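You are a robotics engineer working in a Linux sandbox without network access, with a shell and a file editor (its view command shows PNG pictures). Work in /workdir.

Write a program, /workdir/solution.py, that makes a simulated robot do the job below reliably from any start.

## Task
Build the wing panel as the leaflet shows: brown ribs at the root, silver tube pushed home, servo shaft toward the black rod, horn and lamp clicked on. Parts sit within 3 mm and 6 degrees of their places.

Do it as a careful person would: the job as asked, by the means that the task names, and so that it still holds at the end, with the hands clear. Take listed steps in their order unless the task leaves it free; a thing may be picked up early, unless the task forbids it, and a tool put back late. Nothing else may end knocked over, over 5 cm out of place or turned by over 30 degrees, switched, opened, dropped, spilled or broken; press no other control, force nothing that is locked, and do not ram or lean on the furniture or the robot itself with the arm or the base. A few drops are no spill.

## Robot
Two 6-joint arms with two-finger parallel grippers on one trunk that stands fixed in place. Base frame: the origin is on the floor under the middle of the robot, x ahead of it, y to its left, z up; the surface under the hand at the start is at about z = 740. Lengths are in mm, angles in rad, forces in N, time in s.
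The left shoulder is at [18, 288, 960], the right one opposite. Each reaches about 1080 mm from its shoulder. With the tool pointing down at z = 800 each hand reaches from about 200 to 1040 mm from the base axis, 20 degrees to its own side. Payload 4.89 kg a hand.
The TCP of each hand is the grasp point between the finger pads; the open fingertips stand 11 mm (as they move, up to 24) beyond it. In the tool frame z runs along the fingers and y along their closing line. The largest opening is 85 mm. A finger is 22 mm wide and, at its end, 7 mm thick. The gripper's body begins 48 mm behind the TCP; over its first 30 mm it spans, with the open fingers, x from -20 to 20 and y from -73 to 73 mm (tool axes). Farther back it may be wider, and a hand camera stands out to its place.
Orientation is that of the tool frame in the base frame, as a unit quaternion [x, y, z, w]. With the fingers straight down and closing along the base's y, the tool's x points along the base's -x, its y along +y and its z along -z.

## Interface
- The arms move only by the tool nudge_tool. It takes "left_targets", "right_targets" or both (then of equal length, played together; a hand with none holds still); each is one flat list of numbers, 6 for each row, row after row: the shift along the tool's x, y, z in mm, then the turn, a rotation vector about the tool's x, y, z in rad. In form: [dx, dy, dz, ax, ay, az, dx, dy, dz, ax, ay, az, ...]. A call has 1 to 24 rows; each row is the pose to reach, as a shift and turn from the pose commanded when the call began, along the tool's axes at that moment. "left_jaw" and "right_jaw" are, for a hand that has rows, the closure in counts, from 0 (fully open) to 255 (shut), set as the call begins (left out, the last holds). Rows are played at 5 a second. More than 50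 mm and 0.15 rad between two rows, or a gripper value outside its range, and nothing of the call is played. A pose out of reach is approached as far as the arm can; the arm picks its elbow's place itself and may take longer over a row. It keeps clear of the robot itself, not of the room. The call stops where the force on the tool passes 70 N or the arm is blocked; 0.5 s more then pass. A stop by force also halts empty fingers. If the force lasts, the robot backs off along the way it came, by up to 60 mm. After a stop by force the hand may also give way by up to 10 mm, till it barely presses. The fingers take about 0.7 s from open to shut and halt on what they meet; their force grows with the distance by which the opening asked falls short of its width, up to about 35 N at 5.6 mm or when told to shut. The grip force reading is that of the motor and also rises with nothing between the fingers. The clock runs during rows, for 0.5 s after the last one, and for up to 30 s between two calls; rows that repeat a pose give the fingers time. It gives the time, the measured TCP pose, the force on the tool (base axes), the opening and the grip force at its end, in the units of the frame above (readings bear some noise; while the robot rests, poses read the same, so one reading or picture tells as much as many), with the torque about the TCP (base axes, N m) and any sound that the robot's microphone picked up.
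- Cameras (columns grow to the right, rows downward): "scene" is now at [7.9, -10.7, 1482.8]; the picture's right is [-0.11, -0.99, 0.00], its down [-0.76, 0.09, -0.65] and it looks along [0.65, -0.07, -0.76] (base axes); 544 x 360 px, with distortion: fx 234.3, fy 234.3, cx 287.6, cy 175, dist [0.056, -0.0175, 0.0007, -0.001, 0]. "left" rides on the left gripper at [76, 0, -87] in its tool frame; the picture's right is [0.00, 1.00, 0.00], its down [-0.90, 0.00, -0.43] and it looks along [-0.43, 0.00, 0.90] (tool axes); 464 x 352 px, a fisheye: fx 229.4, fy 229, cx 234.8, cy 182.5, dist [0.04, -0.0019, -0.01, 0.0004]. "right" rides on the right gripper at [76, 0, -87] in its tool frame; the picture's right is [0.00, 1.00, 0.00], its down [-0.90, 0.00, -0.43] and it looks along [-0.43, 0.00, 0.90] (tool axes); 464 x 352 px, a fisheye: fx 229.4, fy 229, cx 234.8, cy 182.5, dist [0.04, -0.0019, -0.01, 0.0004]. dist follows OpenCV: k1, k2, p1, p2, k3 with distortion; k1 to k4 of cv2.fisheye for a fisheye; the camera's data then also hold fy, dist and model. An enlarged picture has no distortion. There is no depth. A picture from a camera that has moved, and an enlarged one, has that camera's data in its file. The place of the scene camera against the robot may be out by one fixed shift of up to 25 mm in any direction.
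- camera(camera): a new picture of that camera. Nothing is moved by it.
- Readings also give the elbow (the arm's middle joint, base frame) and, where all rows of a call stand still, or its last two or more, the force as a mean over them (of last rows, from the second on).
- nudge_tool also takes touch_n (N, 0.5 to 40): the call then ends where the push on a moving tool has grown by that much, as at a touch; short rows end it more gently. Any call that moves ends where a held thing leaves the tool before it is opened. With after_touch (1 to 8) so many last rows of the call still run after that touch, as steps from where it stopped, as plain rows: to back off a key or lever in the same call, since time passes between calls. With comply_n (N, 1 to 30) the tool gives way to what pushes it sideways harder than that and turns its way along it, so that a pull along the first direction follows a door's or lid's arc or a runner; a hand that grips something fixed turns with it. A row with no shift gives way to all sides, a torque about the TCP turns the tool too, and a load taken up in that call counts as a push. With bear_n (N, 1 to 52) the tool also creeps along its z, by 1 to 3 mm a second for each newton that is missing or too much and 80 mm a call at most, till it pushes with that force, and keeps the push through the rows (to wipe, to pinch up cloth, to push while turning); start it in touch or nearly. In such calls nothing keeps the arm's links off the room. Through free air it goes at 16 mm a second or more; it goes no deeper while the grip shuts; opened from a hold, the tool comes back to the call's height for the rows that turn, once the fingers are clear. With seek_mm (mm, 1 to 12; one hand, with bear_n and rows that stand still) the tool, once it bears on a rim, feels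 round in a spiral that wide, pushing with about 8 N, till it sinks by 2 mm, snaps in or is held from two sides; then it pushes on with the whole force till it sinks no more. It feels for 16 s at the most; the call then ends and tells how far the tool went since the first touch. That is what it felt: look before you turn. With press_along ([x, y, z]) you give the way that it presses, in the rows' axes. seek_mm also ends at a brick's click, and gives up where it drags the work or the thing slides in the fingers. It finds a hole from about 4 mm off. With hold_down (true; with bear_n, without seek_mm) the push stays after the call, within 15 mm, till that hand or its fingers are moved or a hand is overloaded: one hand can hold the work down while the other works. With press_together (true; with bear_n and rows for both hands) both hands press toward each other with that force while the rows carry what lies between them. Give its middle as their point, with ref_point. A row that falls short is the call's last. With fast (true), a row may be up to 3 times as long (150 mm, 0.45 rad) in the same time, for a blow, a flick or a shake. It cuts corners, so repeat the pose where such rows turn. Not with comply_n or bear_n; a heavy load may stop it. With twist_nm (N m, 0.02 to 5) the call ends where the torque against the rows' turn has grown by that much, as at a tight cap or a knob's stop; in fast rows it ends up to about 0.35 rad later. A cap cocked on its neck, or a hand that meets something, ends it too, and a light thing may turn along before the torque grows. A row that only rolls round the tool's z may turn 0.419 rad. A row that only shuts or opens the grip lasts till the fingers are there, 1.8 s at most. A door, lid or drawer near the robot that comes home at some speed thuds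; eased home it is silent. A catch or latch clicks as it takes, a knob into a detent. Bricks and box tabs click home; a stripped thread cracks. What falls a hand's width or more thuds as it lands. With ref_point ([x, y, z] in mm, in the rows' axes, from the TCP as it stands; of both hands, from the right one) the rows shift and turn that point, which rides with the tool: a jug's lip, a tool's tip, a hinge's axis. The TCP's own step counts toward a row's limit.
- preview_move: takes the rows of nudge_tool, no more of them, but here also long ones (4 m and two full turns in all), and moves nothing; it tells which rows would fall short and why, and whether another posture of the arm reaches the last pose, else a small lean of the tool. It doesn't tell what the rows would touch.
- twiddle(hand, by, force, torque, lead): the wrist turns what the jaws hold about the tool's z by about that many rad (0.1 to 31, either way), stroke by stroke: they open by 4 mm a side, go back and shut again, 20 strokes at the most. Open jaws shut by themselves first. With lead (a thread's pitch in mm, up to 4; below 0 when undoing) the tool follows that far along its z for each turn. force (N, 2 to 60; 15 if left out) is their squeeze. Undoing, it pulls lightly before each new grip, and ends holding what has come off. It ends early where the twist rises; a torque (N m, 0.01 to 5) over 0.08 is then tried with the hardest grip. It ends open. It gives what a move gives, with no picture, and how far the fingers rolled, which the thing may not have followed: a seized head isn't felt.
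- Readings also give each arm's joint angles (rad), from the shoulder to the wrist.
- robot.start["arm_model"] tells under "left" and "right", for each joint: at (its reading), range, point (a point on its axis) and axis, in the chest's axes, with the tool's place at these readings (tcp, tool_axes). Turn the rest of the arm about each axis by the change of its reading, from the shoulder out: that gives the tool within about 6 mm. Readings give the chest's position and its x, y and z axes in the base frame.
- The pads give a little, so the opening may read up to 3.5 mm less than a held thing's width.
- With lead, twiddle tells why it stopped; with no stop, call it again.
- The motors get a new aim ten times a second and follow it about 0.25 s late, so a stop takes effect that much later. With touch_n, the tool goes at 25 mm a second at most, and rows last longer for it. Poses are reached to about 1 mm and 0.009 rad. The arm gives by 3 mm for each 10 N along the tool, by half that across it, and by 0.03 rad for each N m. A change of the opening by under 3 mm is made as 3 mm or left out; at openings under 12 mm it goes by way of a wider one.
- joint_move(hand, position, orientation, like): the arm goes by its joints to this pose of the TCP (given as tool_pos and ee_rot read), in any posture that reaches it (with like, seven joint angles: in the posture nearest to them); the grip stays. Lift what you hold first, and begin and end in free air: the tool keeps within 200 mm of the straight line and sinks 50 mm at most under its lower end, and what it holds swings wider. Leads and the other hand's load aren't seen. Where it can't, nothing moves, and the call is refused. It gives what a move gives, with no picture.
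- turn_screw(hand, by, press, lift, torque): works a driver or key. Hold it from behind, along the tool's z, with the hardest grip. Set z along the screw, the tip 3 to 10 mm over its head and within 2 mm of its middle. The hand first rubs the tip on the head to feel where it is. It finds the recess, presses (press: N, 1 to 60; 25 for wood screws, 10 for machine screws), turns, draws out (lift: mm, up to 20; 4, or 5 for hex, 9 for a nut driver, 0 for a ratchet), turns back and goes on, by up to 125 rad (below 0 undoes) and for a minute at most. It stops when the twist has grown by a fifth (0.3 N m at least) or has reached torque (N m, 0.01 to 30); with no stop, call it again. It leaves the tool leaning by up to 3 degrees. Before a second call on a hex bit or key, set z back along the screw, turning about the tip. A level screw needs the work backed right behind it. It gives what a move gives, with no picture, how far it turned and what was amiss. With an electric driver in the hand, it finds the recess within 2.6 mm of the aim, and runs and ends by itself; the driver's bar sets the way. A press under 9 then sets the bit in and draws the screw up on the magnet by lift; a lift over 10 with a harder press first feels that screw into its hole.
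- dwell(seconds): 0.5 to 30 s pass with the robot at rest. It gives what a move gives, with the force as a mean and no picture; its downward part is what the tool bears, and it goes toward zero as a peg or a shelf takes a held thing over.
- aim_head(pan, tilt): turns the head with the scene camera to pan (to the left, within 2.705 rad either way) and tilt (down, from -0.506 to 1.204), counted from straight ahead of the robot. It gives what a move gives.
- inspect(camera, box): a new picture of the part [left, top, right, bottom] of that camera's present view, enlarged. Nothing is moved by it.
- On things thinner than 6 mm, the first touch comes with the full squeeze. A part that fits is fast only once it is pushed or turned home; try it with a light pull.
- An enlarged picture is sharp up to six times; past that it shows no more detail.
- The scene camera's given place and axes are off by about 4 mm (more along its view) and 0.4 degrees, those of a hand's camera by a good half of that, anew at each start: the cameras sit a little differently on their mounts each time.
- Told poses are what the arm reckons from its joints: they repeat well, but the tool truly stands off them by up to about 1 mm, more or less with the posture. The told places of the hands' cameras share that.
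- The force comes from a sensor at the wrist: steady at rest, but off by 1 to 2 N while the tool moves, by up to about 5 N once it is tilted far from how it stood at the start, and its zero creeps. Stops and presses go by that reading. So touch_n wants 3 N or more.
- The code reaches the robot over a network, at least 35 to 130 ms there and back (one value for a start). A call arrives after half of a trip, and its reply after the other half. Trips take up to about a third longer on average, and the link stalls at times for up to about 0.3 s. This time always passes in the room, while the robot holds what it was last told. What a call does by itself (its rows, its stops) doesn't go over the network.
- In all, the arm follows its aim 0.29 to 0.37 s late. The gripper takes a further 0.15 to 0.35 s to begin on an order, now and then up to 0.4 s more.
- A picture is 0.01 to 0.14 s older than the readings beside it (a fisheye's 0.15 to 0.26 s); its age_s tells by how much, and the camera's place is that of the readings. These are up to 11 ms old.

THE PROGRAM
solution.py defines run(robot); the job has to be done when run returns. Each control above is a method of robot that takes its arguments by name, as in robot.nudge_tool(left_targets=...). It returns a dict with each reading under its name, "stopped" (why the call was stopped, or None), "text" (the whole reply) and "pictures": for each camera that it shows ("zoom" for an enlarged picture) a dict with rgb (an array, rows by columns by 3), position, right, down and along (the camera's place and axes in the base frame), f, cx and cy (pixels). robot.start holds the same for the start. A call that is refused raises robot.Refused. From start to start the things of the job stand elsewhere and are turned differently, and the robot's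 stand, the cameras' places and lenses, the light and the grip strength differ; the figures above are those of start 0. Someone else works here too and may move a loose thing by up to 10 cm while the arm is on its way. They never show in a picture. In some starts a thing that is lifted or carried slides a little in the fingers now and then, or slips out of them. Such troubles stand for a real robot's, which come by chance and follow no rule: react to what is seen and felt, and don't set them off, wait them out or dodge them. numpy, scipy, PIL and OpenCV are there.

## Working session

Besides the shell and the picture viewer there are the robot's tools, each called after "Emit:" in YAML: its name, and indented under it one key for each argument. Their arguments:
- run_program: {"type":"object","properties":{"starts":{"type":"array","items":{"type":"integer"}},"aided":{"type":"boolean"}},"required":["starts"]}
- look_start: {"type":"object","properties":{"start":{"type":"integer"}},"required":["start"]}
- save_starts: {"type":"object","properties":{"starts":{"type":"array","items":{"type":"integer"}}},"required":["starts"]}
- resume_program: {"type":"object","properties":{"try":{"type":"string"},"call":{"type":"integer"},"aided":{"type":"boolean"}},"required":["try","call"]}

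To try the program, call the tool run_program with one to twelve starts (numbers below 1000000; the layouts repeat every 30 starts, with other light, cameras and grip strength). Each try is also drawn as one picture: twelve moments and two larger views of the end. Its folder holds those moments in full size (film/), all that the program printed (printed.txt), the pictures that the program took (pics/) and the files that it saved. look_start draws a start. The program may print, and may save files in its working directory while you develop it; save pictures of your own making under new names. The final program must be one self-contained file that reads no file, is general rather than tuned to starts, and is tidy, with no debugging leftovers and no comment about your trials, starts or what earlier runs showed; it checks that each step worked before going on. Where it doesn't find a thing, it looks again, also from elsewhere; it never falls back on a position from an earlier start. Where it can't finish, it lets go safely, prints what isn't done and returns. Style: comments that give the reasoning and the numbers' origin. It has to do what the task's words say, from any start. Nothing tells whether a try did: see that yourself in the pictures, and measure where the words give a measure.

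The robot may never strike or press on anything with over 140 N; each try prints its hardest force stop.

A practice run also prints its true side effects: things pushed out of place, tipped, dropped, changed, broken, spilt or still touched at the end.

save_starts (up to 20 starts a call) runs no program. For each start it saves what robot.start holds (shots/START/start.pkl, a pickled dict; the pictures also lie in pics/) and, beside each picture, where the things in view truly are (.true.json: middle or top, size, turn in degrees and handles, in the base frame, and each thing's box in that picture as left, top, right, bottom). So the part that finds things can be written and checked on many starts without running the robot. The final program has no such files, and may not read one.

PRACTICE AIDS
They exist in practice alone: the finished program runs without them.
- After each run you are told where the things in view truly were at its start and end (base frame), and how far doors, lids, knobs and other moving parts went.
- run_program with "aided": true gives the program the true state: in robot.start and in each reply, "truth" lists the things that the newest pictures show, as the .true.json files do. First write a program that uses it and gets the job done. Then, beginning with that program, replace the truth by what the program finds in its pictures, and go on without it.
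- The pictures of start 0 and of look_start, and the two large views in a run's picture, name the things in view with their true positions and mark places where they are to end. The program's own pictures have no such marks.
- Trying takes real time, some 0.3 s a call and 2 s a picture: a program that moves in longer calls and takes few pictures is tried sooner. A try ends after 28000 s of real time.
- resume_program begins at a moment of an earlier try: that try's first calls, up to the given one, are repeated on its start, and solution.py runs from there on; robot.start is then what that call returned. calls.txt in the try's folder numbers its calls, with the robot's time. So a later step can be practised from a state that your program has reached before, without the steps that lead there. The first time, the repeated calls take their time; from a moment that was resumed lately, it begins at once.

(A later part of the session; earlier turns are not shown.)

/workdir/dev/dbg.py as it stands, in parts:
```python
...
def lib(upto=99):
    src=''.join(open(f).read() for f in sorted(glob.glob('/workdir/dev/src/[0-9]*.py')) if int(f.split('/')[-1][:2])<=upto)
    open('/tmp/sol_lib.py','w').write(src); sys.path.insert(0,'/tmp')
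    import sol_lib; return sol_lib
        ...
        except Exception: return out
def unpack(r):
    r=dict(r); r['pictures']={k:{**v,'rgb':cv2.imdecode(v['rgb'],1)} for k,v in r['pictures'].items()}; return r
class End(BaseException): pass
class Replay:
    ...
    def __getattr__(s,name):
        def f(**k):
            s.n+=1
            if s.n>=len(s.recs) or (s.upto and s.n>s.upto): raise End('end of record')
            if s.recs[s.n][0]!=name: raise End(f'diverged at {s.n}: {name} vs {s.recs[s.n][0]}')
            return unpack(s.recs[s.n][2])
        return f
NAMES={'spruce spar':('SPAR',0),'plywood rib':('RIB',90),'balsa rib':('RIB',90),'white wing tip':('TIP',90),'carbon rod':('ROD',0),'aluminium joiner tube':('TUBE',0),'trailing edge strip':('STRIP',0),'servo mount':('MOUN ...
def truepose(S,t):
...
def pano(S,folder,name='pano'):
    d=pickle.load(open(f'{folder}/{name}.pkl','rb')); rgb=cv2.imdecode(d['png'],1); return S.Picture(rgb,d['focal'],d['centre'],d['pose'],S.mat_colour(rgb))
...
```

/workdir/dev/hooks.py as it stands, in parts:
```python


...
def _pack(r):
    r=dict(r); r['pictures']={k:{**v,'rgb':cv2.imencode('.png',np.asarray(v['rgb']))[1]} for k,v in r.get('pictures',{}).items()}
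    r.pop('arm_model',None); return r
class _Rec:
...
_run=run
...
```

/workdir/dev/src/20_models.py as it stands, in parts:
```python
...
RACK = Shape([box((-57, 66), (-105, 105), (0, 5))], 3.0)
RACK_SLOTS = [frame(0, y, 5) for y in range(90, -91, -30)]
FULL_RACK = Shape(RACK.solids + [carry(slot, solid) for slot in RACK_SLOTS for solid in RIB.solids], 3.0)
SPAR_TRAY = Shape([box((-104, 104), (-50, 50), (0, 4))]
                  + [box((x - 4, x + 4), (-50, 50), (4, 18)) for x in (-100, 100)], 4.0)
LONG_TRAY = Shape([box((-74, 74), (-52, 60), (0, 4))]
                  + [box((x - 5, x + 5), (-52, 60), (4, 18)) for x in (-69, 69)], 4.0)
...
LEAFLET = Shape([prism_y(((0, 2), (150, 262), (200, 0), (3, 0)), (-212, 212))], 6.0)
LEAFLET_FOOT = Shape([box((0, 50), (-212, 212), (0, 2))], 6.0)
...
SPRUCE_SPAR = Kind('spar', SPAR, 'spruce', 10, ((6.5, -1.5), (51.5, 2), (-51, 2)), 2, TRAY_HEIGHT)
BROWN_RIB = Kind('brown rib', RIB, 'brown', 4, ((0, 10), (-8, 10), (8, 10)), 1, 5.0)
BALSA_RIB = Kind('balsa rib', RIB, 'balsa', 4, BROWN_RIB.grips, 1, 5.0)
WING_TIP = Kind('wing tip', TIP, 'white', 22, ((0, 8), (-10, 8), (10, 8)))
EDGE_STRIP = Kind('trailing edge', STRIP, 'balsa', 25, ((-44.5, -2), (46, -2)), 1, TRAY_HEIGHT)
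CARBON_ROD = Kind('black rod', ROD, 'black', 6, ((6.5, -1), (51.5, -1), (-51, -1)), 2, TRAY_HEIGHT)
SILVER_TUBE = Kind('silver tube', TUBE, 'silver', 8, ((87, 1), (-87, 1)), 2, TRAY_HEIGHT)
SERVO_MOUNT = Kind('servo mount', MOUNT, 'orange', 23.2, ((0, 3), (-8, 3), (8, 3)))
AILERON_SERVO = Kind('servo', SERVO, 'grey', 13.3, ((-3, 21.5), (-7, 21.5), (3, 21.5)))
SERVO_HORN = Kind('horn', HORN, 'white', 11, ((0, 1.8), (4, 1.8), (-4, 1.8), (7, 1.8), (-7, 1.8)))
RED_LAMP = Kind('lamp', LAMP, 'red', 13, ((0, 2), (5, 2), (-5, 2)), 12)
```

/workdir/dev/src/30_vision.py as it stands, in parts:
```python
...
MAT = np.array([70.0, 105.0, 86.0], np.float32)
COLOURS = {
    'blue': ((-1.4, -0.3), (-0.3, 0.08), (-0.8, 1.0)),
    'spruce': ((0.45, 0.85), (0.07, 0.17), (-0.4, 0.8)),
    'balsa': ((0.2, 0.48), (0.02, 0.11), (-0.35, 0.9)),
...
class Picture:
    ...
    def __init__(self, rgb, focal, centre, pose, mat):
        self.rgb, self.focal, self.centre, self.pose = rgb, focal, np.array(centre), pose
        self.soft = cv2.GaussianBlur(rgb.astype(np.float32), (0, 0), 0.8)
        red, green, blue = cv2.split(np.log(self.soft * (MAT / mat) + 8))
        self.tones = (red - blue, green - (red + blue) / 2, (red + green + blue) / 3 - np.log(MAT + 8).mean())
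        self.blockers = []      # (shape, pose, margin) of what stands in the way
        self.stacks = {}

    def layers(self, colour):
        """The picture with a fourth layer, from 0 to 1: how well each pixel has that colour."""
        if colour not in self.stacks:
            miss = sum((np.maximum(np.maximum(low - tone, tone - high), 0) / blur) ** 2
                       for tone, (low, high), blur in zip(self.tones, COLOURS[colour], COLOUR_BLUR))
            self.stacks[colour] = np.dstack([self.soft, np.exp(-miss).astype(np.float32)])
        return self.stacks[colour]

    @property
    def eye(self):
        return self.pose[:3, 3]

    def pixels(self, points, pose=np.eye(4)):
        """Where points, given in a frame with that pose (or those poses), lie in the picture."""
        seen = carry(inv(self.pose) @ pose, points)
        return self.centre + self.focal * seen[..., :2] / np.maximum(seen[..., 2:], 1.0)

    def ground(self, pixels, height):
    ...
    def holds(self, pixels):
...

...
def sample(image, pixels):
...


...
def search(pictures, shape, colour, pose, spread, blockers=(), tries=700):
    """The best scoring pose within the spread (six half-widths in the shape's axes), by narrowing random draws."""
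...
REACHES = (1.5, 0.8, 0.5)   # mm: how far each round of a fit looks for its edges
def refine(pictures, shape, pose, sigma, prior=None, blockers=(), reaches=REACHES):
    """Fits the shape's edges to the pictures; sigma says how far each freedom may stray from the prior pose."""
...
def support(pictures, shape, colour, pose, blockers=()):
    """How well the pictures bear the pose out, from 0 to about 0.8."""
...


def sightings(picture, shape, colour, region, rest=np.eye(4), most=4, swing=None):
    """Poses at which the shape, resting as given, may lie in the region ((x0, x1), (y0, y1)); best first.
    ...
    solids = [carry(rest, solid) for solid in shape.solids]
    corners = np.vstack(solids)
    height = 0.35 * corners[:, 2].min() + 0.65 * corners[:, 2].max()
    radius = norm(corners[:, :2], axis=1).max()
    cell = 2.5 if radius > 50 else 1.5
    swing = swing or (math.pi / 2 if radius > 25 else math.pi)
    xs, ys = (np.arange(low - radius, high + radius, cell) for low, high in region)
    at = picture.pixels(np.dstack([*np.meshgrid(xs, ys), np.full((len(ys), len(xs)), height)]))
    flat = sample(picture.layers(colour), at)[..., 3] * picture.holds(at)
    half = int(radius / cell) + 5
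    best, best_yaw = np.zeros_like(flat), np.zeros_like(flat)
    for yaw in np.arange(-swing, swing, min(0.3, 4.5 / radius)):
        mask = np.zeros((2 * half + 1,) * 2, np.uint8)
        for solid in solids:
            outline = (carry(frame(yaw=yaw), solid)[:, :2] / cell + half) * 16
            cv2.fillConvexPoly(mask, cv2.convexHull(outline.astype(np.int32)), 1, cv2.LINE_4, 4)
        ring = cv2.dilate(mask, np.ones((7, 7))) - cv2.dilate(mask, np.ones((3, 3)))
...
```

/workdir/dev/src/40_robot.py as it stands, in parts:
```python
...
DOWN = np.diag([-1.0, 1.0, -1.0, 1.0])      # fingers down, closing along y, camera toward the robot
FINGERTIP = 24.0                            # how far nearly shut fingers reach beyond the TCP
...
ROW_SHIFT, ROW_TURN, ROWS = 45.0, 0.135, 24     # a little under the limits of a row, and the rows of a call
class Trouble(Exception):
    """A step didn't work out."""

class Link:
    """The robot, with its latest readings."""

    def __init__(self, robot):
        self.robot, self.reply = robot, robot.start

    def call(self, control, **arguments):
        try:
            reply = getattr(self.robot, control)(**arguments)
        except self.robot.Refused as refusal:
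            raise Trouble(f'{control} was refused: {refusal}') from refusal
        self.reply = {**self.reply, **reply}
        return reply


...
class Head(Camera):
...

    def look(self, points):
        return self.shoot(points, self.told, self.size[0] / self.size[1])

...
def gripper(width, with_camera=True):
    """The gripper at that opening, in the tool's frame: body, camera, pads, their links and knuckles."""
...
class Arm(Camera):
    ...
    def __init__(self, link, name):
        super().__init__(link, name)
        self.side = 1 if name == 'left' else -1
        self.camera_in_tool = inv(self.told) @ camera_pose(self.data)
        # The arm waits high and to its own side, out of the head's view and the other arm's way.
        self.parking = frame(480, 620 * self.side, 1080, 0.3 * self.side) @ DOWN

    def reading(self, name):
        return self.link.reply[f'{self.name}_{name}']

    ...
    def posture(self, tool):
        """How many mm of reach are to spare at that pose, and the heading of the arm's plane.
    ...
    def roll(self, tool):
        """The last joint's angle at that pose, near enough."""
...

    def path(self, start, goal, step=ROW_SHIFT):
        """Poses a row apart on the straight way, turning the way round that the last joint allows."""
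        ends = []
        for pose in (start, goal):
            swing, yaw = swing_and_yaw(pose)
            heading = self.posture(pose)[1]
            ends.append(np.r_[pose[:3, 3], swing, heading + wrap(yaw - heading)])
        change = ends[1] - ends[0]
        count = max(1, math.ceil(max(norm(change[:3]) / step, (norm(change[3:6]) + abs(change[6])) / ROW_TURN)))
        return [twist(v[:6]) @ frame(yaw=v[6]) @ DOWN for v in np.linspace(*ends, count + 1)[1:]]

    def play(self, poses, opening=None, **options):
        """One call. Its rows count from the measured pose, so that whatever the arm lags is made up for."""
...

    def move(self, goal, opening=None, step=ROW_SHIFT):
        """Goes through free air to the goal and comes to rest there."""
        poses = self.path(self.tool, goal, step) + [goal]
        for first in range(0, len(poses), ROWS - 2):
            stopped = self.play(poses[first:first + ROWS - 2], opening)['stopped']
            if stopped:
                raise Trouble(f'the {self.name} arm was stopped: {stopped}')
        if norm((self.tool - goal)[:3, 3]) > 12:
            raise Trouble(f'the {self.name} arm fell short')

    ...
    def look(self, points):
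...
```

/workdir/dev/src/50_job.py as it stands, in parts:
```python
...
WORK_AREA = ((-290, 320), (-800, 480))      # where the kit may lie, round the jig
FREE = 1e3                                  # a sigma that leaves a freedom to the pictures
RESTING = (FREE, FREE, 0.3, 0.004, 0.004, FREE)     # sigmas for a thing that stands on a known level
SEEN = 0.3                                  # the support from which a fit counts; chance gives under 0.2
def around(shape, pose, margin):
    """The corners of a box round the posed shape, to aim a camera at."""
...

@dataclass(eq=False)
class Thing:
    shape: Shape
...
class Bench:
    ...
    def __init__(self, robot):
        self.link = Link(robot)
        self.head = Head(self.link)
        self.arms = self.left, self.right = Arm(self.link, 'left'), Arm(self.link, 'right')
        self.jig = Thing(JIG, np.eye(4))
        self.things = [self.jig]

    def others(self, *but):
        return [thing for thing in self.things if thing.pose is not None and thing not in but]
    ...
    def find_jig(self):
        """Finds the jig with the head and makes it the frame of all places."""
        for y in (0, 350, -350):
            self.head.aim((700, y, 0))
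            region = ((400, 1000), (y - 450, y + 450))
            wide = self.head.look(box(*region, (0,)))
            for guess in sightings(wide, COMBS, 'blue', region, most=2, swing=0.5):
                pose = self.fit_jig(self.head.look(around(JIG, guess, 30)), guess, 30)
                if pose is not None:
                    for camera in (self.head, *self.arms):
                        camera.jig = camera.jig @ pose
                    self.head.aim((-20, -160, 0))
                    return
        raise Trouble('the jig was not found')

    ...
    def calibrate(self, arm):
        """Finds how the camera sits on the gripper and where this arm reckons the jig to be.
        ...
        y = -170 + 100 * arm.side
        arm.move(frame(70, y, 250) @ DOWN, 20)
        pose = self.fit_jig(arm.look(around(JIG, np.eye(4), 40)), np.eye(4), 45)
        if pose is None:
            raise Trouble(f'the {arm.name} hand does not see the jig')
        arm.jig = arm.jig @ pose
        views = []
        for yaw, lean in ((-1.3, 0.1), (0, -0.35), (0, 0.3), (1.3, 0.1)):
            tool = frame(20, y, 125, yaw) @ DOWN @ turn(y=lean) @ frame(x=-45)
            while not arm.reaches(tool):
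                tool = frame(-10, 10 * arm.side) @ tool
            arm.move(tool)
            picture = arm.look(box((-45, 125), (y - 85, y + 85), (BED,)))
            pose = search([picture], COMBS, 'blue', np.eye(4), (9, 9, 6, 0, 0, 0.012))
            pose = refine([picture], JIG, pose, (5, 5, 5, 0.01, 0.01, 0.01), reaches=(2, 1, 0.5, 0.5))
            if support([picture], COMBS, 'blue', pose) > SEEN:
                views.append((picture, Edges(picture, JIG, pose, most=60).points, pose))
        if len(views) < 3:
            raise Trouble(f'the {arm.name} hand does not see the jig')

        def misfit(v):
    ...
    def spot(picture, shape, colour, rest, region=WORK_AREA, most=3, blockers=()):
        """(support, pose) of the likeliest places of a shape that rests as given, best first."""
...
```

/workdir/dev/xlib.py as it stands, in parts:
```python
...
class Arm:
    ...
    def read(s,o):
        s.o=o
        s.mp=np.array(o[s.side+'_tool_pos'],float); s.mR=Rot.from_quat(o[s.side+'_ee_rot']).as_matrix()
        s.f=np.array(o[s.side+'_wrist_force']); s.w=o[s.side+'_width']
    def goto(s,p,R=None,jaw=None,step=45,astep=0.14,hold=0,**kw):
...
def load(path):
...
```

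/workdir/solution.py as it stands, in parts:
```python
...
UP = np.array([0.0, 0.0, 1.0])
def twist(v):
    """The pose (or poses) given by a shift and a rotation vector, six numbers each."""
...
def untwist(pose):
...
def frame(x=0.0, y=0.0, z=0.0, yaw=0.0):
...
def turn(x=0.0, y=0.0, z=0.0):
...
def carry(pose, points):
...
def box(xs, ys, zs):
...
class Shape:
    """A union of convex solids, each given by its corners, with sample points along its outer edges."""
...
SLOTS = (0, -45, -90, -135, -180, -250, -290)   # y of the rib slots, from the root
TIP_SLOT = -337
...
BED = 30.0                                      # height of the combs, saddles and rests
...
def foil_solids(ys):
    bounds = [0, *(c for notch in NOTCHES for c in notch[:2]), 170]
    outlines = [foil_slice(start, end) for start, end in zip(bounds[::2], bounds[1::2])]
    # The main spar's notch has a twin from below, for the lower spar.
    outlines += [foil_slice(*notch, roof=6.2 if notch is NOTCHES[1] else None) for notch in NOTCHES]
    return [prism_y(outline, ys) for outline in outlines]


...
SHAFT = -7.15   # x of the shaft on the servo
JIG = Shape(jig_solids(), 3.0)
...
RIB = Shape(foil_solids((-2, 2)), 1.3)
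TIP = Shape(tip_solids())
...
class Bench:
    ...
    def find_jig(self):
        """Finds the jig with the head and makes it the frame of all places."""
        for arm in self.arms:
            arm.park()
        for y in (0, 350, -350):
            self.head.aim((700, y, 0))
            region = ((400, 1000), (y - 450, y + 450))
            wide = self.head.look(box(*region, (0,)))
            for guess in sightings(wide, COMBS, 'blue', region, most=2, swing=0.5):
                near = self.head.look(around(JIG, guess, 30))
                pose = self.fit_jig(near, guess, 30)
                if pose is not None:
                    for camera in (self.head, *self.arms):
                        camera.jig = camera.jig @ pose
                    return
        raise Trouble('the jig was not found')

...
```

```bash
cd /workdir; python - <<'E'
p='dev/src/30_vision.py'; s=open(p).read()
s=s.replace('''        self.stacks = {}
''','''        self.stacks = {}
        self.open = np.ones(rgb.shape[:2], np.float32)      # where a search may look
''')
s=s.replace('''    @property
    def eye(self):''','''    def keep_to_table(self):
        """Closes floor, walls and the table's dark edge to a search: all that is outside the mat's outline."""
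        mat = cv2.morphologyEx((self.layers('mat')[..., 3] > 0.7).astype(np.uint8), cv2.MORPH_OPEN, np.ones((5, 5)))
        if mat.any():
            self.open[:] = 0
            cv2.fillConvexPoly(self.open, cv2.convexHull(cv2.findNonZero(mat)), 1)

    def cover(self, shape, pose):
        """Closes what a known thing takes up to a search."""
        for solid in shape.solids:
            outline = cv2.convexHull(self.pixels(solid, pose).clip(-9999, 9999).round().astype(np.int32))
            cv2.fillConvexPoly(self.open, outline, 0)
            cv2.polylines(self.open, [outline], True, 0, 2)

    @property
    def eye(self):''')
s=s.replace("flat = sample(picture.layers(colour), at)[..., 3] * picture.holds(at)","flat = sample(picture.layers(colour)[..., 3] * picture.open, at) * picture.holds(at)")
s=s.replace("""COLOURS = {
""","""COLOURS = {
    'mat': ((-0.3, -0.05), (0.2, 0.45), (-0.6, 0.5)),
""")
open(p,'w').write(s)

p='dev/src/40_robot.py'; s=open(p).read()
s=s.replace('''        self.parking = frame(480, 620 * self.side, 1080, 0.3 * self.side) @ DOWN
''','''        self.parking = frame(480, 620 * self.side, 1080, 0.3 * self.side) @ DOWN
        self.held = None        # the thing in the fingers
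        self.grip = None        # the tool's pose in that thing's frame
''')
s=s.replace('''    def path(self, start''','''    def pulled_in(self, tool):
        """The pose, shifted toward the shoulder as far as the reach calls for."""
        while self.posture(tool)[0] < 8:
            heading = self.posture(tool)[1]
            tool = frame(-5 * math.cos(heading), -5 * math.sin(heading)) @ tool
        return tool

    def path(self, start''')
i=s.index('    def move(self, goal'); j=s.index('    def look(self, points):\n        picture')
s=s[:i]+'''    def follow(self, poses, opening=None, **options):
        """Plays the poses and comes to rest at the last; tells whether something stopped the arm on the way."""
        poses = poses + poses[-1:]
        for first in range(0, len(poses), ROWS - 2):
            stopped = self.play(poses[first:first + ROWS - 2], opening, **options)['stopped']
            if self.held and opening is None and ('left the tool' in (stopped or '') or self.width < 1.5):
                raise Dropped(f'the {self.held.kind.name} slipped out of the fingers')
            if stopped:
                return True
        return False

    def move(self, goal, opening=None):
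        """Goes through free air to the goal."""
        if self.follow(self.path(self.tool, goal), opening):
            raise Trouble(f'the {self.name} arm was stopped: {self.link.reply["stopped"]}')
        if norm((self.tool - goal)[:3, 3]) > 12:
            raise Trouble(f'the {self.name} arm fell short')

    def settle(self, goal, lever=50.0):
        """Goes to the goal, and corrects until a point that far from the TCP is within a quarter mm."""
        for _ in range(4):
            error = untwist(inv(goal) @ self.tool)
            if norm(error[:2]) + lever * norm(error[3:]) < 0.25 and abs(error[2]) < 1:
                return
            self.move(goal)

    def feel(self, goal, force, step):
        """Goes to the goal by steps of that length, unless it meets that force first; tells whether it did."""
        return self.follow(self.path(self.tool, goal, step), touch_n=force)

    def set_fingers(self, opening):
        self.play([self.tool], opening)
        self.play([self.tool])

'''+s[j:]
s=s.replace('''class Link:''','''class Dropped(Trouble):
    """The thing that was held is gone."""


class Link:''')
open(p,'w').write(s)

p='dev/src/50_job.py'; s=open(p).read()
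s=s.replace('''            tool = frame(20, y, 125, yaw) @ DOWN @ turn(y=lean) @ frame(x=-45)
            while not arm.reaches(tool):
                tool = frame(-10, 10 * arm.side) @ tool
            arm.move(tool)
''','''            arm.move(arm.pulled_in(frame(20, y, 125, yaw) @ DOWN @ turn(y=lean) @ frame(x=-45)))
''')
s+='''
    def panorama(self):
        """The whole work area as the head sees it with both arms out of the way."""
        for arm in self.arms:
            self.park(arm)
        picture = self.head.panorama(box(*WORK_AREA, (0,)))
        self.anchor(self.head, [picture], 5.0)
        picture.keep_to_table()
        return picture

    def anchor(self, camera, pictures, doubt=1.0):
        """Takes the error of the camera's told pose out, by what the first picture shows of the jig."""
        blockers = self.blockers(self.jig)
        reaches = (3, 2, 1, 0.5) if doubt > 2 else REACHES
        pose = refine(pictures[:1], JIG, np.eye(4), (doubt, doubt, doubt, 1e-5, 1e-5, 0.004), None, blockers, reaches)
        camera.jig = camera.jig @ pose
        for picture in pictures:
            picture.pose = inv(pose) @ picture.pose
            picture.blockers = [(shape, inv(pose) @ where, margin) for shape, where, margin in picture.blockers]
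        if camera in self.arms and camera.held:
            camera.held.pose = camera.tool @ inv(camera.grip)

    def survey(self):
        """Finds the leaflet, the rack and every part, each in what the ones before leave unexplained."""
        picture = self.panorama()

        def add(shape, pose, kind=None):
            self.things.append(Thing(shape, pose, kind))
            if pose is not None:
                picture.cover(shape, pose)
            return self.things[-1]

        def best(shape, colour, height):
            found = self.spot(picture, shape, colour, frame(z=height), blockers=self.blockers())
            return found[0][1] if found and found[0][0] > 0.2 else None

        picture.cover(JIG, np.eye(4))
        for foot in sightings(picture, LEAFLET_FOOT, 'paper', ((140, 420), (-500, 200)), most=1, swing=0.6):
            add(LEAFLET, search([picture], LEAFLET, 'paper', foot, (25, 25, 0, 0, 0, 0.05)))
        rack = best(FULL_RACK, 'wood', 0)
        if rack is None:
            raise Trouble('the rack of ribs was not found')
        self.rack = add(RACK, rack)
        paleness = [support([picture], RIB, 'balsa', rack @ slot) for slot in RACK_SLOTS]
        for slot, rank in zip(RACK_SLOTS, np.argsort(np.argsort(paleness))):
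            add(RIB, rack @ slot, BROWN_RIB if rank < 3 else BALSA_RIB)
        for kinds, tray in (((SPRUCE_SPAR,) * 3, SPAR_TRAY), ((EDGE_STRIP, CARBON_ROD, SILVER_TUBE), LONG_TRAY)):
            parts = [add(kind.shape, best(kind.shape, kind.colour, kind.shelf), kind) for kind in kinds]
            if all(part.pose is not None for part in parts):
                # The tray lies under the middle of its parts; the trailing edge shows which way round.
                x, y, _ = np.median([part.pose[:3, 3] for part in parts], axis=0)
                add(tray, frame(x, y, 0, untwist(parts[0].pose)[5]))
        for kind in (WING_TIP, SERVO_MOUNT, RED_LAMP, SERVO_HORN, AILERON_SERVO):
            add(kind.shape, best(kind.shape, kind.colour, 0), kind)

    def park(self, arm):
        goal = inv(arm.jig) @ arm.parking
        if norm((arm.tool - goal)[:3, 3]) > 30:
            arm.move(raised(arm.tool, max(0, 130 - arm.tool[2, 3])))
            arm.move(goal)

    def travel(self, arm, goal, opening=None, room=10.0):
        """Takes the hand, and what it holds, up, across and down to the goal, as low as keeps clear of all."""
        self.park(self.left if arm is self.right else self.right)
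        loads = [(gripper(round(max(arm.width, opening or 0))), np.eye(4))]
        loads += [(arm.held.shape, inv(arm.grip))] if arm.held else []
        start = arm.tool

        def clear(legs):
            poses = [pose for a, b in zip(legs, legs[1:]) for pose in [a] + arm.path(a, b, 20)]
            return all(arm.posture(pose)[0] > 0 and self.room(shape, pose @ offset, arm.held) >= room
                       for pose in poses for shape, offset in loads)

        for height, detour in product(range(50, 280, 15), (False, True)):
            ends = [arm.pulled_in(raised(pose, max(0, height - pose[2, 3]))) for pose in (start, goal)]
            # The detour keeps to the front of the table, where a long part can turn clear of the leaflet.
            legs = [ends[0], *(frame(min(0, -50 - pose[0, 3])) @ pose for pose in ends if detour), ends[1]]
            if clear(legs):
                break
        else:
            raise Trouble(f'there is no clear way for the {arm.name} arm')
        for pose in (*legs, goal):
            if norm(pose - arm.tool) > 2:
                arm.move(pose, opening)
'''
s=s.replace('''@dataclass(eq=False)
class Thing:''','''def raised(pose, height):
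    return frame(z=height) @ pose


@dataclass(eq=False)
class Thing:''')
s=s.replace('''        self.things = [self.jig]
''','''        self.things = [self.jig]
        self.rack = None
''')
s=s.replace('''        for y in (0, 350, -350):
''','''        for arm in self.arms:
            self.park(arm)
        for y in (0, 350, -350):
''')
open(p,'w').write(s)
E
cat > dev/src/60_build.py <<'E'


# ---------------------------------------------------------------------------------------------- building

@dataclass
class Seat:
    """A place of the wing and the kind of part that belongs there."""
    name: str
    kind: Kind
    pose: np.ndarray        # in the frame of the base
    entry: float            # mm from the first touch to home
    base: 'Seat' = None     # the seat of the part that it goes on; None for the jig
    clicks: bool = False
    part: Thing = None

    @property
    def target(self):
        return (self.base.part.pose if self.base else np.eye(4)) @ self.pose


def leaflet_steps():
    """The seats in the leaflet's order."""
    spanwise = math.pi / 2
    tip = Seat('wing tip', WING_TIP, frame(25, TIP_SLOT, BED), 9.4)
    mount = Seat('servo mount', SERVO_MOUNT, frame(30, -215, 45.6), 12.4)
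    servo = Seat('servo', AILERON_SERVO, frame(z=-8.3), 20.7, mount)
    return [Seat('lower spar', SPRUCE_SPAR, frame(0, -164, BED, spanwise), 7.3),
            *(Seat(f'rib {number}', BROWN_RIB if number <= 3 else BALSA_RIB, frame(25, y, BED), 9.4)
              for number, y in enumerate(SLOTS, 1)),
            tip,
            Seat('front top spar', SPRUCE_SPAR, frame(0, -163.6, 52, spanwise), 6),
            Seat('rear top spar', SPRUCE_SPAR, frame(60, -163.6, 44.3, spanwise), 7),
            Seat('trailing edge', EDGE_STRIP, frame(122.6, -157, BED, -spanwise), 7),
            Seat('black rod', CARBON_ROD, frame(-46, -163.6, 45.2, spanwise), 7.5),
            Seat('silver tube', SILVER_TUBE, frame(22, -40.5, 40, spanwise), 135),
            mount, servo,
            Seat('lamp', RED_LAMP, frame(-0.8, 2, 28.1), 6.1, tip, True),
            Seat('horn', SERVO_HORN, frame(SHAFT, 0, 29.6), 4.8, servo, True)]


TOP_SPARS = Shape([box((-5, 5), (-339, 11), (52, 58)), box((55, 65), (-339, 11), (44.3, 50.3))])
PLAY = 10.0     # mm by which the fingers open wider than a part


def tool_on_part(x, z, yaw, lean):
    """The tool's pose on a part, with the fingertips' middle at (x, 0, z) and their lower corner kept as high."""
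    return frame(x, 0, z + 9 * abs(math.sin(lean)), yaw) @ DOWN @ turn(y=lean) @ frame(z=-FINGERTIP)


class Builder(Bench):
    def plan(self, part, target, arms=None):
        """How to take the part so that one arm can also put it on the target.

        Gives the arm, the tool's pose on the part, and the part's pose and target, turned to suit if it is
        symmetric; or None."""
        kind = part.kind
        fingers = gripper(round(kind.width + PLAY))
        turns = [frame(yaw=k * math.tau / kind.turns) for k in range(kind.turns)]
        arms = arms or (self.arms if part.pose[1, 3] > -330 else self.arms[::-1])

        def best_turn(arm, pose, grip):
            options = []
            for tool, turned in ((pose @ t @ grip, pose @ t) for t in turns):
                if arm.reaches(tool) and arm.reaches(raised(tool, 45)):
                    room = min(self.room(fingers, raised(tool, height), part, enough=3.0) for height in (0, 12))
                    options.append((room - 0.1 * abs(arm.roll(tool)), room, turned))
            return max(options, key=lambda option: option[0], default=(-FREE, -FREE, None))

        plans = []
        for lean, arm, (rank, (x, z)), yaw in product((0, -0.2, 0.2, -0.4, 0.4), arms, enumerate(kind.grips),
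                                                      (0, math.pi)):
            cost = 4 * abs(lean) + 0.5 * arms.index(arm) + 0.3 * rank
            if plans and max(plan[0] for plan in plans) > 3 - cost:
                continue
            grip = tool_on_part(x, z, yaw, lean)
            take, put = best_turn(arm, part.pose, grip), best_turn(arm, target, grip)
            if min(take[1], put[1]) > 0.4:
                plans.append((min(take[0], put[0]) - cost, arm, grip, take[2], put[2]))
        return max(plans, key=lambda plan: plan[0])[1:] if plans else None

    def sight(self, arm, part, grip):
        """Looks at the part from just above it, and tells whether it is there. The end of a long part is seen first."""
        kind, pictures, blockers = part.kind, [], self.blockers(part)
        shifts = [0.0]
        if part.shape.radius > 90 and part.shape not in (RIB, TIP):
            end = math.copysign(part.shape.high[0], grip[0, 0])
            shifts.insert(0, end - 62 * grip[0, 0] - grip[0, 3])
        for shift in shifts:
            self.travel(arm, arm.pulled_in(raised(part.pose @ frame(shift) @ grip, 60)), kind.width + PLAY)
            pictures.append(arm.look(around(part.shape, part.pose, 20)))
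            swing = min(0.3, 9 / part.shape.radius)
            pose = search(pictures, part.shape, kind.colour, part.pose, (10, 10, 0, 0, 0, swing), blockers)
            pose = refine(pictures, part.shape, pose, RESTING, blockers=blockers)
            seen = support(pictures[-1:], part.shape, kind.colour, pose, blockers)
            print('   sight', untwist(inv(part.pose) @ pose) * DEG, round(seen, 2))  #DEV
            show('sight', pictures, [(part.shape, pose, blockers)])  #DEV
            if seen < SEEN:
                return False
            part.pose = pose
        return True

    def pick(self, part, target):
        """Takes the part; gives the arm that holds it and the target, turned to suit."""
        plan = self.plan(part, target)
        if plan is None:
            raise Trouble(f'no arm can take the {part.kind.name} to its place')
        arm, grip, part.pose, _ = plan
        if not self.sight(arm, part, grip):
            part.pose = None
            raise Trouble(f'the {part.kind.name} is not where it was')
        plan = self.plan(part, target, (arm,))
        if plan is None:
            raise Trouble(f'no arm can take the {part.kind.name} to its place')
        arm, grip, part.pose, target = plan
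        tool = part.pose @ grip
        print('   plan', arm.name, untwist(grip @ frame(z=FINGERTIP))[:3], 'lean', np.degrees(np.arccos(-grip[2, 2])).round(), 'roll', round(arm.roll(tool), 2), round(arm.roll(target @ grip), 2))  #DEV
        self.travel(arm, raised(tool, part.shape.high[2] - grip[2, 3] + FINGERTIP + 14), part.kind.width + PLAY, 5)
        arm.settle(raised(tool, arm.tool[2, 3] - tool[2, 3]), 20)
        if arm.feel(tool, 5, 4) and arm.tool[2, 3] - tool[2, 3] > 1.5:
            arm.move(raised(arm.tool, 40))
            raise Trouble(f'the fingers met something on their way to the {part.kind.name}')
        miss = untwist(inv(tool) @ arm.tool)
        arm.set_fingers(0)
        print('   closed', arm.width, 'miss', miss * DEG, 'force', arm.reading('wrist_force'))  #DEV
        if not -3.5 < arm.width - part.kind.width < 1.5 or arm.width < 1.5:
            arm.set_fingers(part.kind.width + PLAY)
            arm.move(raised(arm.tool, 40))
            raise Trouble(f'the fingers did not close on the {part.kind.name}')
        # The fingers centre and align the part; only along their faces does it keep the offset that it had.
        arm.held, arm.grip = part, grip @ twist(miss * (1, 0, 1, 0, 1, 0))
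        arm.move(raised(arm.tool, 25))
        return arm, target

    def measure(self, arm, seat):
        """Sees how the held part sits in the fingers and where its seat is, both in the same pictures."""
        part, shape, colour = arm.held, arm.held.shape, arm.held.kind.colour
        part.pose = arm.tool @ inv(arm.grip)
        near = carry(arm.tool, box((-15, 110), (-60, 60), (20, 50)))
        pictures = [arm.look(near)]
        if shape.radius < 50:
            pictures.append(arm.look(np.vstack([around(shape, pose, 10) for pose in (part.pose, seat.target)])))
        self.anchor(arm, pictures)
        if shape.radius > 50:
            pictures.append(self.head.look(around(shape, part.pose, 20)))
            pictures[-1].blockers.append(arm.body)
            self.anchor(self.head, pictures[-1:])
        else:
            pictures = pictures[1:]
        blockers = self.blockers(part)
        slide = (7, 1, 5, 0, min(0.25, 9 / shape.radius), 0.01)
        pose = search(pictures, shape, colour, part.pose, slide, blockers)
        pose = refine(pictures, shape, pose, (3, 0.5, 0.5, 0.01, 0.03, 0.03), part.pose, blockers)
        seen = support(pictures, shape, colour, pose, blockers)
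        print('   held', untwist(inv(part.pose) @ pose) * DEG, round(seen, 2), [round(support([p], shape, colour, pose, blockers), 2) for p in pictures], 'jig', untwist(arm.jig) * DEG)  #DEV
        show('held', pictures, [(shape, pose, blockers), (JIG, np.eye(4), self.blockers(self.jig))])  #DEV
        if seen < 0.2:
            raise Trouble(f'the {part.kind.name} is not seen in the fingers')
        part.pose, arm.grip = pose, inv(pose) @ arm.tool
        if seat.base:
            base = seat.base.part
            before = base.pose  #DEV
            base.pose = refine(pictures, base.shape, base.pose, (1, 1, 0.2, 0.01, 0.01, 0.03), None,
                               self.blockers(base))
            print('   base', untwist(inv(before) @ base.pose) * DEG)  #DEV
            show('base', pictures, [(base.shape, base.pose, self.blockers(base))])  #DEV
        elif seat.kind is SERVO_MOUNT:
            spars = [thing for thing in self.things if thing.kind is SPRUCE_SPAR]
            shift = refine(pictures, TOP_SPARS, np.eye(4), (1, 1e-3, 1e-3, 1e-5, 1e-5, 1e-5), None,
                           self.blockers(*spars))
            print('   spars', untwist(shift))  #DEV
            seat.pose = frame(30 + shift[0, 3] - seat.pose[0, 3]) @ seat.pose

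    def put(self, arm, seat, turned):
        """Lowers the held part into its seat and lets go."""
        part = arm.held
        way = frame(0, 1, 0)[:3, 3] if seat.kind is SILVER_TUBE else UP
        lever = min(part.shape.radius, 100)

        def tool_at(distance):
            return frame(*way * distance) @ seat.target @ turned @ arm.grip

        hover = seat.entry + (22 if seat.kind is SILVER_TUBE else 7)
        self.travel(arm, tool_at(hover + 6), room=8)
        for attempt in range(4):
            for _ in range(3):
                before = tool_at(hover)
                arm.settle(before, lever)
                self.measure(arm, seat)
                change = untwist(inv(before) @ tool_at(hover))
                if norm(change[:3]) + lever * norm(change[3:]) < 1.5:
                    break
            arm.settle(tool_at(seat.entry + 3), lever)
            print('   at entry', untwist(inv(seat.target @ turned) @ arm.tool @ inv(arm.grip)) * DEG, arm.reading('wrist_force'))  #DEV
            met = False
            for distance in (*np.arange(seat.entry - 35, 5, -45), -2):
                met = arm.feel(tool_at(distance), 5, 3 if seat.entry > 50 else 1.5)
                print('   feel', met, untwist(inv(seat.target @ turned) @ arm.tool @ inv(arm.grip)) * DEG, arm.reading('wrist_force'))  #DEV
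                if met:
                    break
            if seat.clicks:
                for force in (12, 20, 28):
                    arm.feel(tool_at(-12), force, 1.5)
                    print('   press', force, untwist(inv(seat.target @ turned) @ arm.tool @ inv(arm.grip)) * DEG, arm.reading('wrist_force'), arm.link.reply['text'][-300:] if 'click' in arm.link.reply['text'] else '')  #DEV
                    if 'click' in arm.link.reply['text']:
                        break
            short = (arm.tool - tool_at(0))[:3, 3] @ way
            if short < 1.5:
                break
            arm.move(frame(*way * (hover - short)) @ arm.tool)
        else:
            raise Trouble(f'the {seat.name} does not go home')
        part.pose, arm.held = seat.target, None
        arm.set_fingers(part.kind.width + PLAY)
        arm.move(raised(arm.tool, 50))

    def inspect(self, arm, seat):
        """Looks at a part that was put in its seat; gives how far it is off, in mm and rad."""
        part = seat.part
        shape, colour, blockers = part.shape, part.kind.colour, self.blockers(part)
        pictures = [arm.look(carry(arm.tool, box((-30, 110), (-60, 60), (70, 100))))]
        if shape.radius < 50:
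            pictures.append(arm.look(around(shape, part.pose, 10)))
        self.anchor(arm, pictures)
        if shape.radius > 50:
            pictures.append(self.head.look(around(shape, part.pose, 20)))
            pictures[-1].blockers.append(arm.body)
            self.anchor(self.head, pictures[-1:])
        pose = search(pictures, shape, colour, part.pose, (4, 3, 3, 0.03, 4 / shape.radius, 4 / shape.radius), blockers)
        pose = refine(pictures, shape, pose, (3, 3, 1, 0.03, 0.03, 0.1), part.pose, blockers)
        seen = support(pictures, shape, colour, pose, blockers)
        print('   placed', untwist(inv(seat.target) @ pose) * DEG, round(seen, 2))  #DEV
        show('placed', pictures, [(shape, pose, blockers)])  #DEV
        part.pose = pose

    def fit(self, seat):
        loose = [thing for thing in self.things if thing.kind is seat.kind and not thing.placed]
        part = min(loose, key=lambda thing: norm((thing.pose - seat.target)[:3, 3]))
        arm, target = self.pick(part, seat.target)
        self.put(arm, seat, inv(seat.target) @ target)
        seat.part, part.placed = part, True
        self.inspect(arm, seat)


def run(robot):
    builder = Builder(robot)
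    builder.find_jig()
    builder.survey()
    for thing in builder.things:  #DEV
        print(thing.kind.name if thing.kind else '-', None if thing.pose is None else (untwist(thing.pose) * DEG)[[0, 1, 5]].round(), end='; ')  #DEV
    for arm in builder.arms:
        builder.park(builder.left if arm is builder.right else builder.right)
        builder.calibrate(arm)
    for seat in leaflet_steps():
        print(seat.name, 'call', builder.link.robot.n, 't', builder.link.reply['clock'])  #DEV
        builder.fit(seat)
    for arm in builder.arms:
        builder.park(arm)
E
cat >> dev/hooks.py <<'E'
DEG=np.array([1,1,1,57.3,57.3,57.3]); _shown=[0]; SHOW=[None]
def show(tag,pictures,items):
    _shown[0]+=1
    if SHOW[0]: SHOW[0](_shown[0],tag,pictures,items)
_print=print; _log=[]
def print(*a,**k):
    # the long log goes to a file, so that the reply of a run stays short
    if _log==[]: _log.append(open('log.txt','w'))
    _print(*a,**k,file=_log[0],flush=True)
E
cat > dev/build.sh <<'E'
#!/bin/bash
cd /workdir
if [ "$1" = final ]; then cat dev/src/[0-9]*.py | grep -v '#DEV$' > solution.py; else cat dev/src/[0-9]*.py dev/hooks.py > solution.py; fi
python -c "import ast;ast.parse(open('/workdir/solution.py').read())"
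E
chmod +x dev/build.sh; dev/build.sh; python - <<'E'
import sys,time; sys.path.insert(0,'/workdir/dev')
from dbg import *
S=lib()
for f in ('runs/013_start0','runs/013_start12'):
    b=S.Builder(Replay('/workdir/'+f)); p=pano(S,'/workdir/'+f); p.keep_to_table(); b.panorama=lambda:p
    t=time.time(); b.survey(); print(time.time()-t)
    for th in b.things: print(th.kind.name if th.kind else '-', None if th.pose is None else (S.untwist(th.pose)*[1,1,1,1,1,57.3])[[0,1,5]].round(),end='; ')
    for a,J in zip(b.arms,pickle.load(open('/workdir/'+f+'/jigs.pkl','rb'))): a.jig=J
    print()
    for seat in S.leaflet_steps():
        loose=[t for t in b.things if t.kind is seat.kind and not t.placed]; part=min(loose,key=lambda t:np.linalg.norm((t.pose-seat.target)[:3,3]))
        t=time.time(); pl=b.plan(part,seat.target)
        if pl: arm,g,a,c=pl; print(seat.name,arm.name,S.untwist(g@S.frame(z=24))[:3],np.degrees(np.arccos(-g[2,2])).round(),'roll',round(arm.roll(a@g),2),round(arm.roll(c@g),2),'room',round(b.room(S.gripper(round(part.kind.width+10)),a@g,part),1),round(b.room(S.gripper(round(part.kind.width+10)),c@g,part),1),f'{time.time()-t:.1f}s')
        else: print(seat.name,None)
        part.pose=seat.target; part.placed=True; seat.part=part
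E
```

```text
Traceback (most recent call last):
  File "<stdin>", line 5, in <module>
  File "/workdir/dev/dbg.py", line 43, in __init__
    s.recs=records(folder); s.start=unpack(s.recs[0][2]); s.n=0; s.upto=upto
           ~~~~~~~^^^^^^^^
  File "/workdir/dev/dbg.py", line 32, in records
    out=[]; f=open(folder+'/rec.pkl','rb')
              ~~~~^^^^^^^^^^^^^^^^^^^^^^^^
FileNotFoundError: [Errno 2] No such file or directory: '/workdir/runs/013_start0/rec.pkl'
```

```bash
cd /workdir; ls -la runs/013_start0 runs/013_start12; du -sh runs; df -h /workdir /tmp | cat
```

```text
runs/013_start0:
total 2508
drwxr-xr-x  4 agent agent    4096 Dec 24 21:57 .
drwxr-xr-x 21 agent agent    4096 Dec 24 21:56 ..
-rw-r--r--  1 agent agent     667 Jan  1  1970 calls.txt
drwxr-xr-x  2 agent agent    4096 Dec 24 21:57 film
-rw-r--r--  1 agent agent 1393009 Jan  1  1970 film.png
-rw-r--r--  1 agent agent     442 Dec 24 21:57 jigs.pkl
-rw-r--r--  1 agent agent 1098294 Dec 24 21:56 pano.pkl
drwxr-xr-x  2 agent agent    4096 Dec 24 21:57 pics
-rw-r--r--  1 agent agent     250 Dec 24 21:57 printed.txt
-rw-r--r--  1 agent agent   38506 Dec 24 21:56 solution.py

runs/013_start12:
total 2368
drwxr-xr-x  4 agent agent    4096 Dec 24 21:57 .
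drwxr-xr-x 21 agent agent    4096 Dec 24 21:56 ..
-rw-r--r--  1 agent agent     667 Jan  1  1970 calls.txt
drwxr-xr-x  2 agent agent    4096 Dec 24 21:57 film
-rw-r--r--  1 agent agent 1412795 Jan  1  1970 film.png
-rw-r--r--  1 agent agent     442 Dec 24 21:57 jigs.pkl
-rw-r--r--  1 agent agent  941987 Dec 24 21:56 pano.pkl
drwxr-xr-x  2 agent agent    4096 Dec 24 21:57 pics
-rw-r--r--  1 agent agent     249 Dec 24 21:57 printed.txt
-rw-r--r--  1 agent agent   38506 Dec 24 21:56 solution.py
157M	runs
Filesystem      Size  Used Avail Use% Mounted on
/dev/vda        252G  1.6G   80G   2% /
/dev/vda        252G  1.6G   80G   2% /
```

```bash
cd /workdir; python - <<'E'
p='dev/hooks.py'; s=open(p).read()
s=s.replace("{**v,'rgb':cv2.imencode('.png',np.asarray(v['rgb']))[1]}","{**v,'rgb':None}")
s=s.replace("r.pop('arm_model',None); return r","r.pop('arm_model',None); r['text']=r.get('text','')[:1500]; return r")
open(p,'w').write(s)
p='dev/dbg.py'; s=open(p).read()
s=s.replace('''def unpack(r):
    r=dict(r); r['pictures']={k:{**v,'rgb':cv2.imdecode(v['rgb'],1)} for k,v in r['pictures'].items()}; return r''','''def unpack(r,folder,n):
    r=dict(r); r['pictures']={k:{**v,'rgb':cv2.imread(f'{folder}/pics/{n+1 if n else 0:03d}_{k}.png')[:,:,::-1].copy()} for k,v in r['pictures'].items()}; return r''')
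s=s.replace("s.start=unpack(s.recs[0][2]);","s.folder=folder; s.start=unpack(s.recs[0][2],folder,0);").replace("return unpack(s.recs[s.n][2])","return unpack(s.recs[s.n][2],s.folder,s.n)")
s+='''
class Still:
    class Refused(Exception): pass
    def __init__(s,n): s.start=pickle.load(open(f'/workdir/shots/{n}/start.pkl','rb'))
'''
open(p,'w').write(s)
E
cat > /tmp/t.py <<'E'
import sys,time; sys.path.insert(0,'/workdir/dev')
from dbg import *
S=lib()
for f in ('runs/013_start0','runs/013_start12'):
    b=S.Builder(Still(0)); p=pano(S,'/workdir/'+f); p.keep_to_table(); b.panorama=lambda:p
    t=time.time(); b.survey(); print(time.time()-t)
    for th in b.things: print(th.kind.name if th.kind else '-', None if th.pose is None else (S.untwist(th.pose)*[1,1,1,1,1,57.3])[[0,1,5]].round(),end='; ')
    for a,J in zip(b.arms,pickle.load(open('/workdir/'+f+'/jigs.pkl','rb'))): a.jig=J
    print()
    for seat in S.leaflet_steps():
        loose=[t for t in b.things if t.kind is seat.kind and not t.placed]; part=min(loose,key=lambda t:np.linalg.norm((t.pose-seat.target)[:3,3]))
        t=time.time(); pl=b.plan(part,seat.target)
        if pl: arm,g,a,c=pl; print(seat.name,arm.name,S.untwist(g@S.frame(z=24))[:3],np.degrees(np.arccos(-g[2,2])).round(),'roll',round(arm.roll(a@g),2),round(arm.roll(c@g),2),'room',round(b.room(S.gripper(round(part.kind.width+10)),a@g,part),1),round(b.room(S.gripper(round(part.kind.width+10)),c@g,part),1),f'{time.time()-t:.1f}s')
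        else: print(seat.name,None)
        part.pose=seat.target; part.placed=True; seat.part=part
E
python /tmp/t.py
```

```text
14.761007308959961
- [0. 0. 0.]; - [ 209. -205.    7.]; - [  39. -511.   -3.]; balsa rib [  45. -422.   -3.]; brown rib [  43. -451.   -3.]; balsa rib [  41. -481.   -3.]; balsa rib [  39. -511.   -3.]; brown rib [  38. -541.   -3.]; balsa rib [  36. -571.   -3.]; brown rib [  34. -601.   -3.]; spar [-104. -170.  -89.]; spar [-138. -171.  -89.]; spar [-172. -171.  -89.]; - [-138. -171.  -89.]; trailing edge [-39. 286.  -3.]; black rod [-41. 243. 177.]; silver tube [-40. 208. 178.]; - [-40. 243.  -3.]; wing tip [  38. -685.   14.]; servo mount [270. 106.  -1.]; lamp [-212. -378.   11.]; horn [-183.  103.   70.]; servo [ 66. 101.  15.]; 
lower spar left [51.5  0.   2. ] 0.0 roll -0.97 -1.07 room 7.0 1.9 0.2s
rib 1 right [ 0.  0. 10.] 0.0 roll 0.01 -0.51 room 4.2 3.8 0.0s
rib 2 right [ 0.  0. 10.] 0.0 roll 0.14 -0.46 room 4.2 4.0 0.0s
rib 3 right [ 0.  0. 10.] 0.0 roll 0.23 -0.41 room 4.2 9.0 0.0s
rib 4 right [ 0.  0. 10.] 0.0 roll -0.03 -0.36 room 9.8 4.0 0.0s
rib 5 right [ 0.  0. 10.] 0.0 roll 0.06 -0.3 room 4.2 3.8 0.0s
rib 6 right [ 0.  0. 10.] 0.0 roll 0.1 -0.21 room 9.8 9.0 0.0s
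rib 7 right [ 0.  0. 10.] 0.0 roll 0.19 -0.16 room 9.8 3.8 0.0s
wing tip right [0. 0. 8.] 0.0 roll 0.64 -0.09 room 8.6 2.6 0.0s
front top spar left [ 6.5  0.  -1.5] 0.0 roll -1.02 -1.13 room 6.8 9.1 0.0s
rear top spar left [ 6.5  0.  -1.5] 0.0 roll -0.99 -1.16 room 8.4 3.3 0.0s
trailing edge left [-44.5   0.   -2. ] 0.0 roll -0.26 -1.23 room 7.7 6.1 0.0s
black rod left [ 6.5  0.  -1. ] 0.0 roll -0.17 -1.1 room 8.8 4.9 0.0s
silver tube left [87.  0.  1.] 0.0 roll -0.09 1.75 room 3.5 12.0 0.0s
servo mount left [0.   0.   4.79] 11.0 roll 0.05 0.52 room 3.3 4.5 0.1s
servo left [-3.   0.  21.5] 0.0 roll 0.36 0.49 room 12.0 0.8 0.2s
lamp right [0. 0. 2.] 0.0 roll 0.15 -0.1 room 2.0 2.6 0.5s
horn left [0.  0.  1.8] 0.0 roll 1.36 0.49 room 1.7 4.0 0.1s
14.915135860443115
- [0. 0. 0.]; - [ 228. -240.   -8.]; - [  85. -528.    4.]; balsa rib [  78. -438.    4.]; brown rib [  80. -468.    4.]; balsa rib [  82. -498.    4.]; balsa rib [  85. -528.    4.]; brown rib [  87. -558.    4.]; balsa rib [  89. -588.    4.]; brown rib [  92. -618.    4.]; spar [-119. -182.  -87.]; spar [-153. -184.   93.]; spar [-187. -186.   93.]; - [-153. -184.  -87.]; trailing edge [ 37. 228.  10.]; black rod [ 45. 185.  10.]; silver tube [  50.  150. -169.]; - [ 45. 185.  10.]; wing tip [ -87. -498.   80.]; servo mount [-40. 307.   4.]; lamp [-141. -435.  168.]; horn [-132.   33.   20.]; servo [-161.   84.  -67.]; 
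lower spar left [51.5  0.   2. ] 0.0 roll -1.13 -1.26 room 7.1 1.9 0.2s
rib 1 None
rib 2 right [ 0.   0.  13.5] 23.0 roll 0.09 -0.65 room 3.6 4.0 0.1s
rib 3 right [ 0.    0.   11.79] 11.0 roll 0.17 -0.57 room 4.0 8.8 0.0s
rib 4 right [ 0.    0.   11.79] 11.0 roll -0.07 -0.53 room 8.1 4.0 0.0s
rib 5 right [ 0.  0. 10.] 0.0 roll 0.01 -0.46 room 4.2 3.8 0.0s
rib 6 right [ 0.  0. 10.] 0.0 roll 0.04 -0.38 room 9.8 9.0 0.0s
rib 7 right [ 0.  0. 10.] 0.0 roll 0.12 -0.34 room 9.8 3.8 0.0s
wing tip right [0. 0. 8.] 0.0 roll 1.31 -0.28 room 8.7 2.6 0.0s
front top spar left [ 6.5  0.  -1.5] 0.0 roll -1.19 -1.33 room 6.7 9.1 0.0s
rear top spar left [ 6.5  0.  -1.5] 0.0 roll -1.17 -1.35 room 8.4 3.3 0.0s
trailing edge left [-44.5   0.   -2. ] 0.0 roll -0.11 -1.42 room 8.9 6.1 0.0s
black rod left [ 6.5  0.  -1. ] 0.0 roll -0.04 -1.32 room 8.8 4.9 0.0s
silver tube left [87.  0.  1.] 0.0 roll 0.01 -1.61 room 2.4 12.0 0.0s
servo mount left [0. 0. 3.] 0.0 roll -0.36 0.3 room 3.7 4.5 0.0s
servo left [-3.   0.  21.5] 0.0 roll -1.29 0.3 room 12.0 0.8 0.1s
lamp right [0. 0. 2.] 0.0 roll 0.11 -0.28 room 2.0 2.6 0.6s
horn left [0.  0.  1.8] 0.0 roll 0.33 0.3 room 1.8 4.0 0.1s
```

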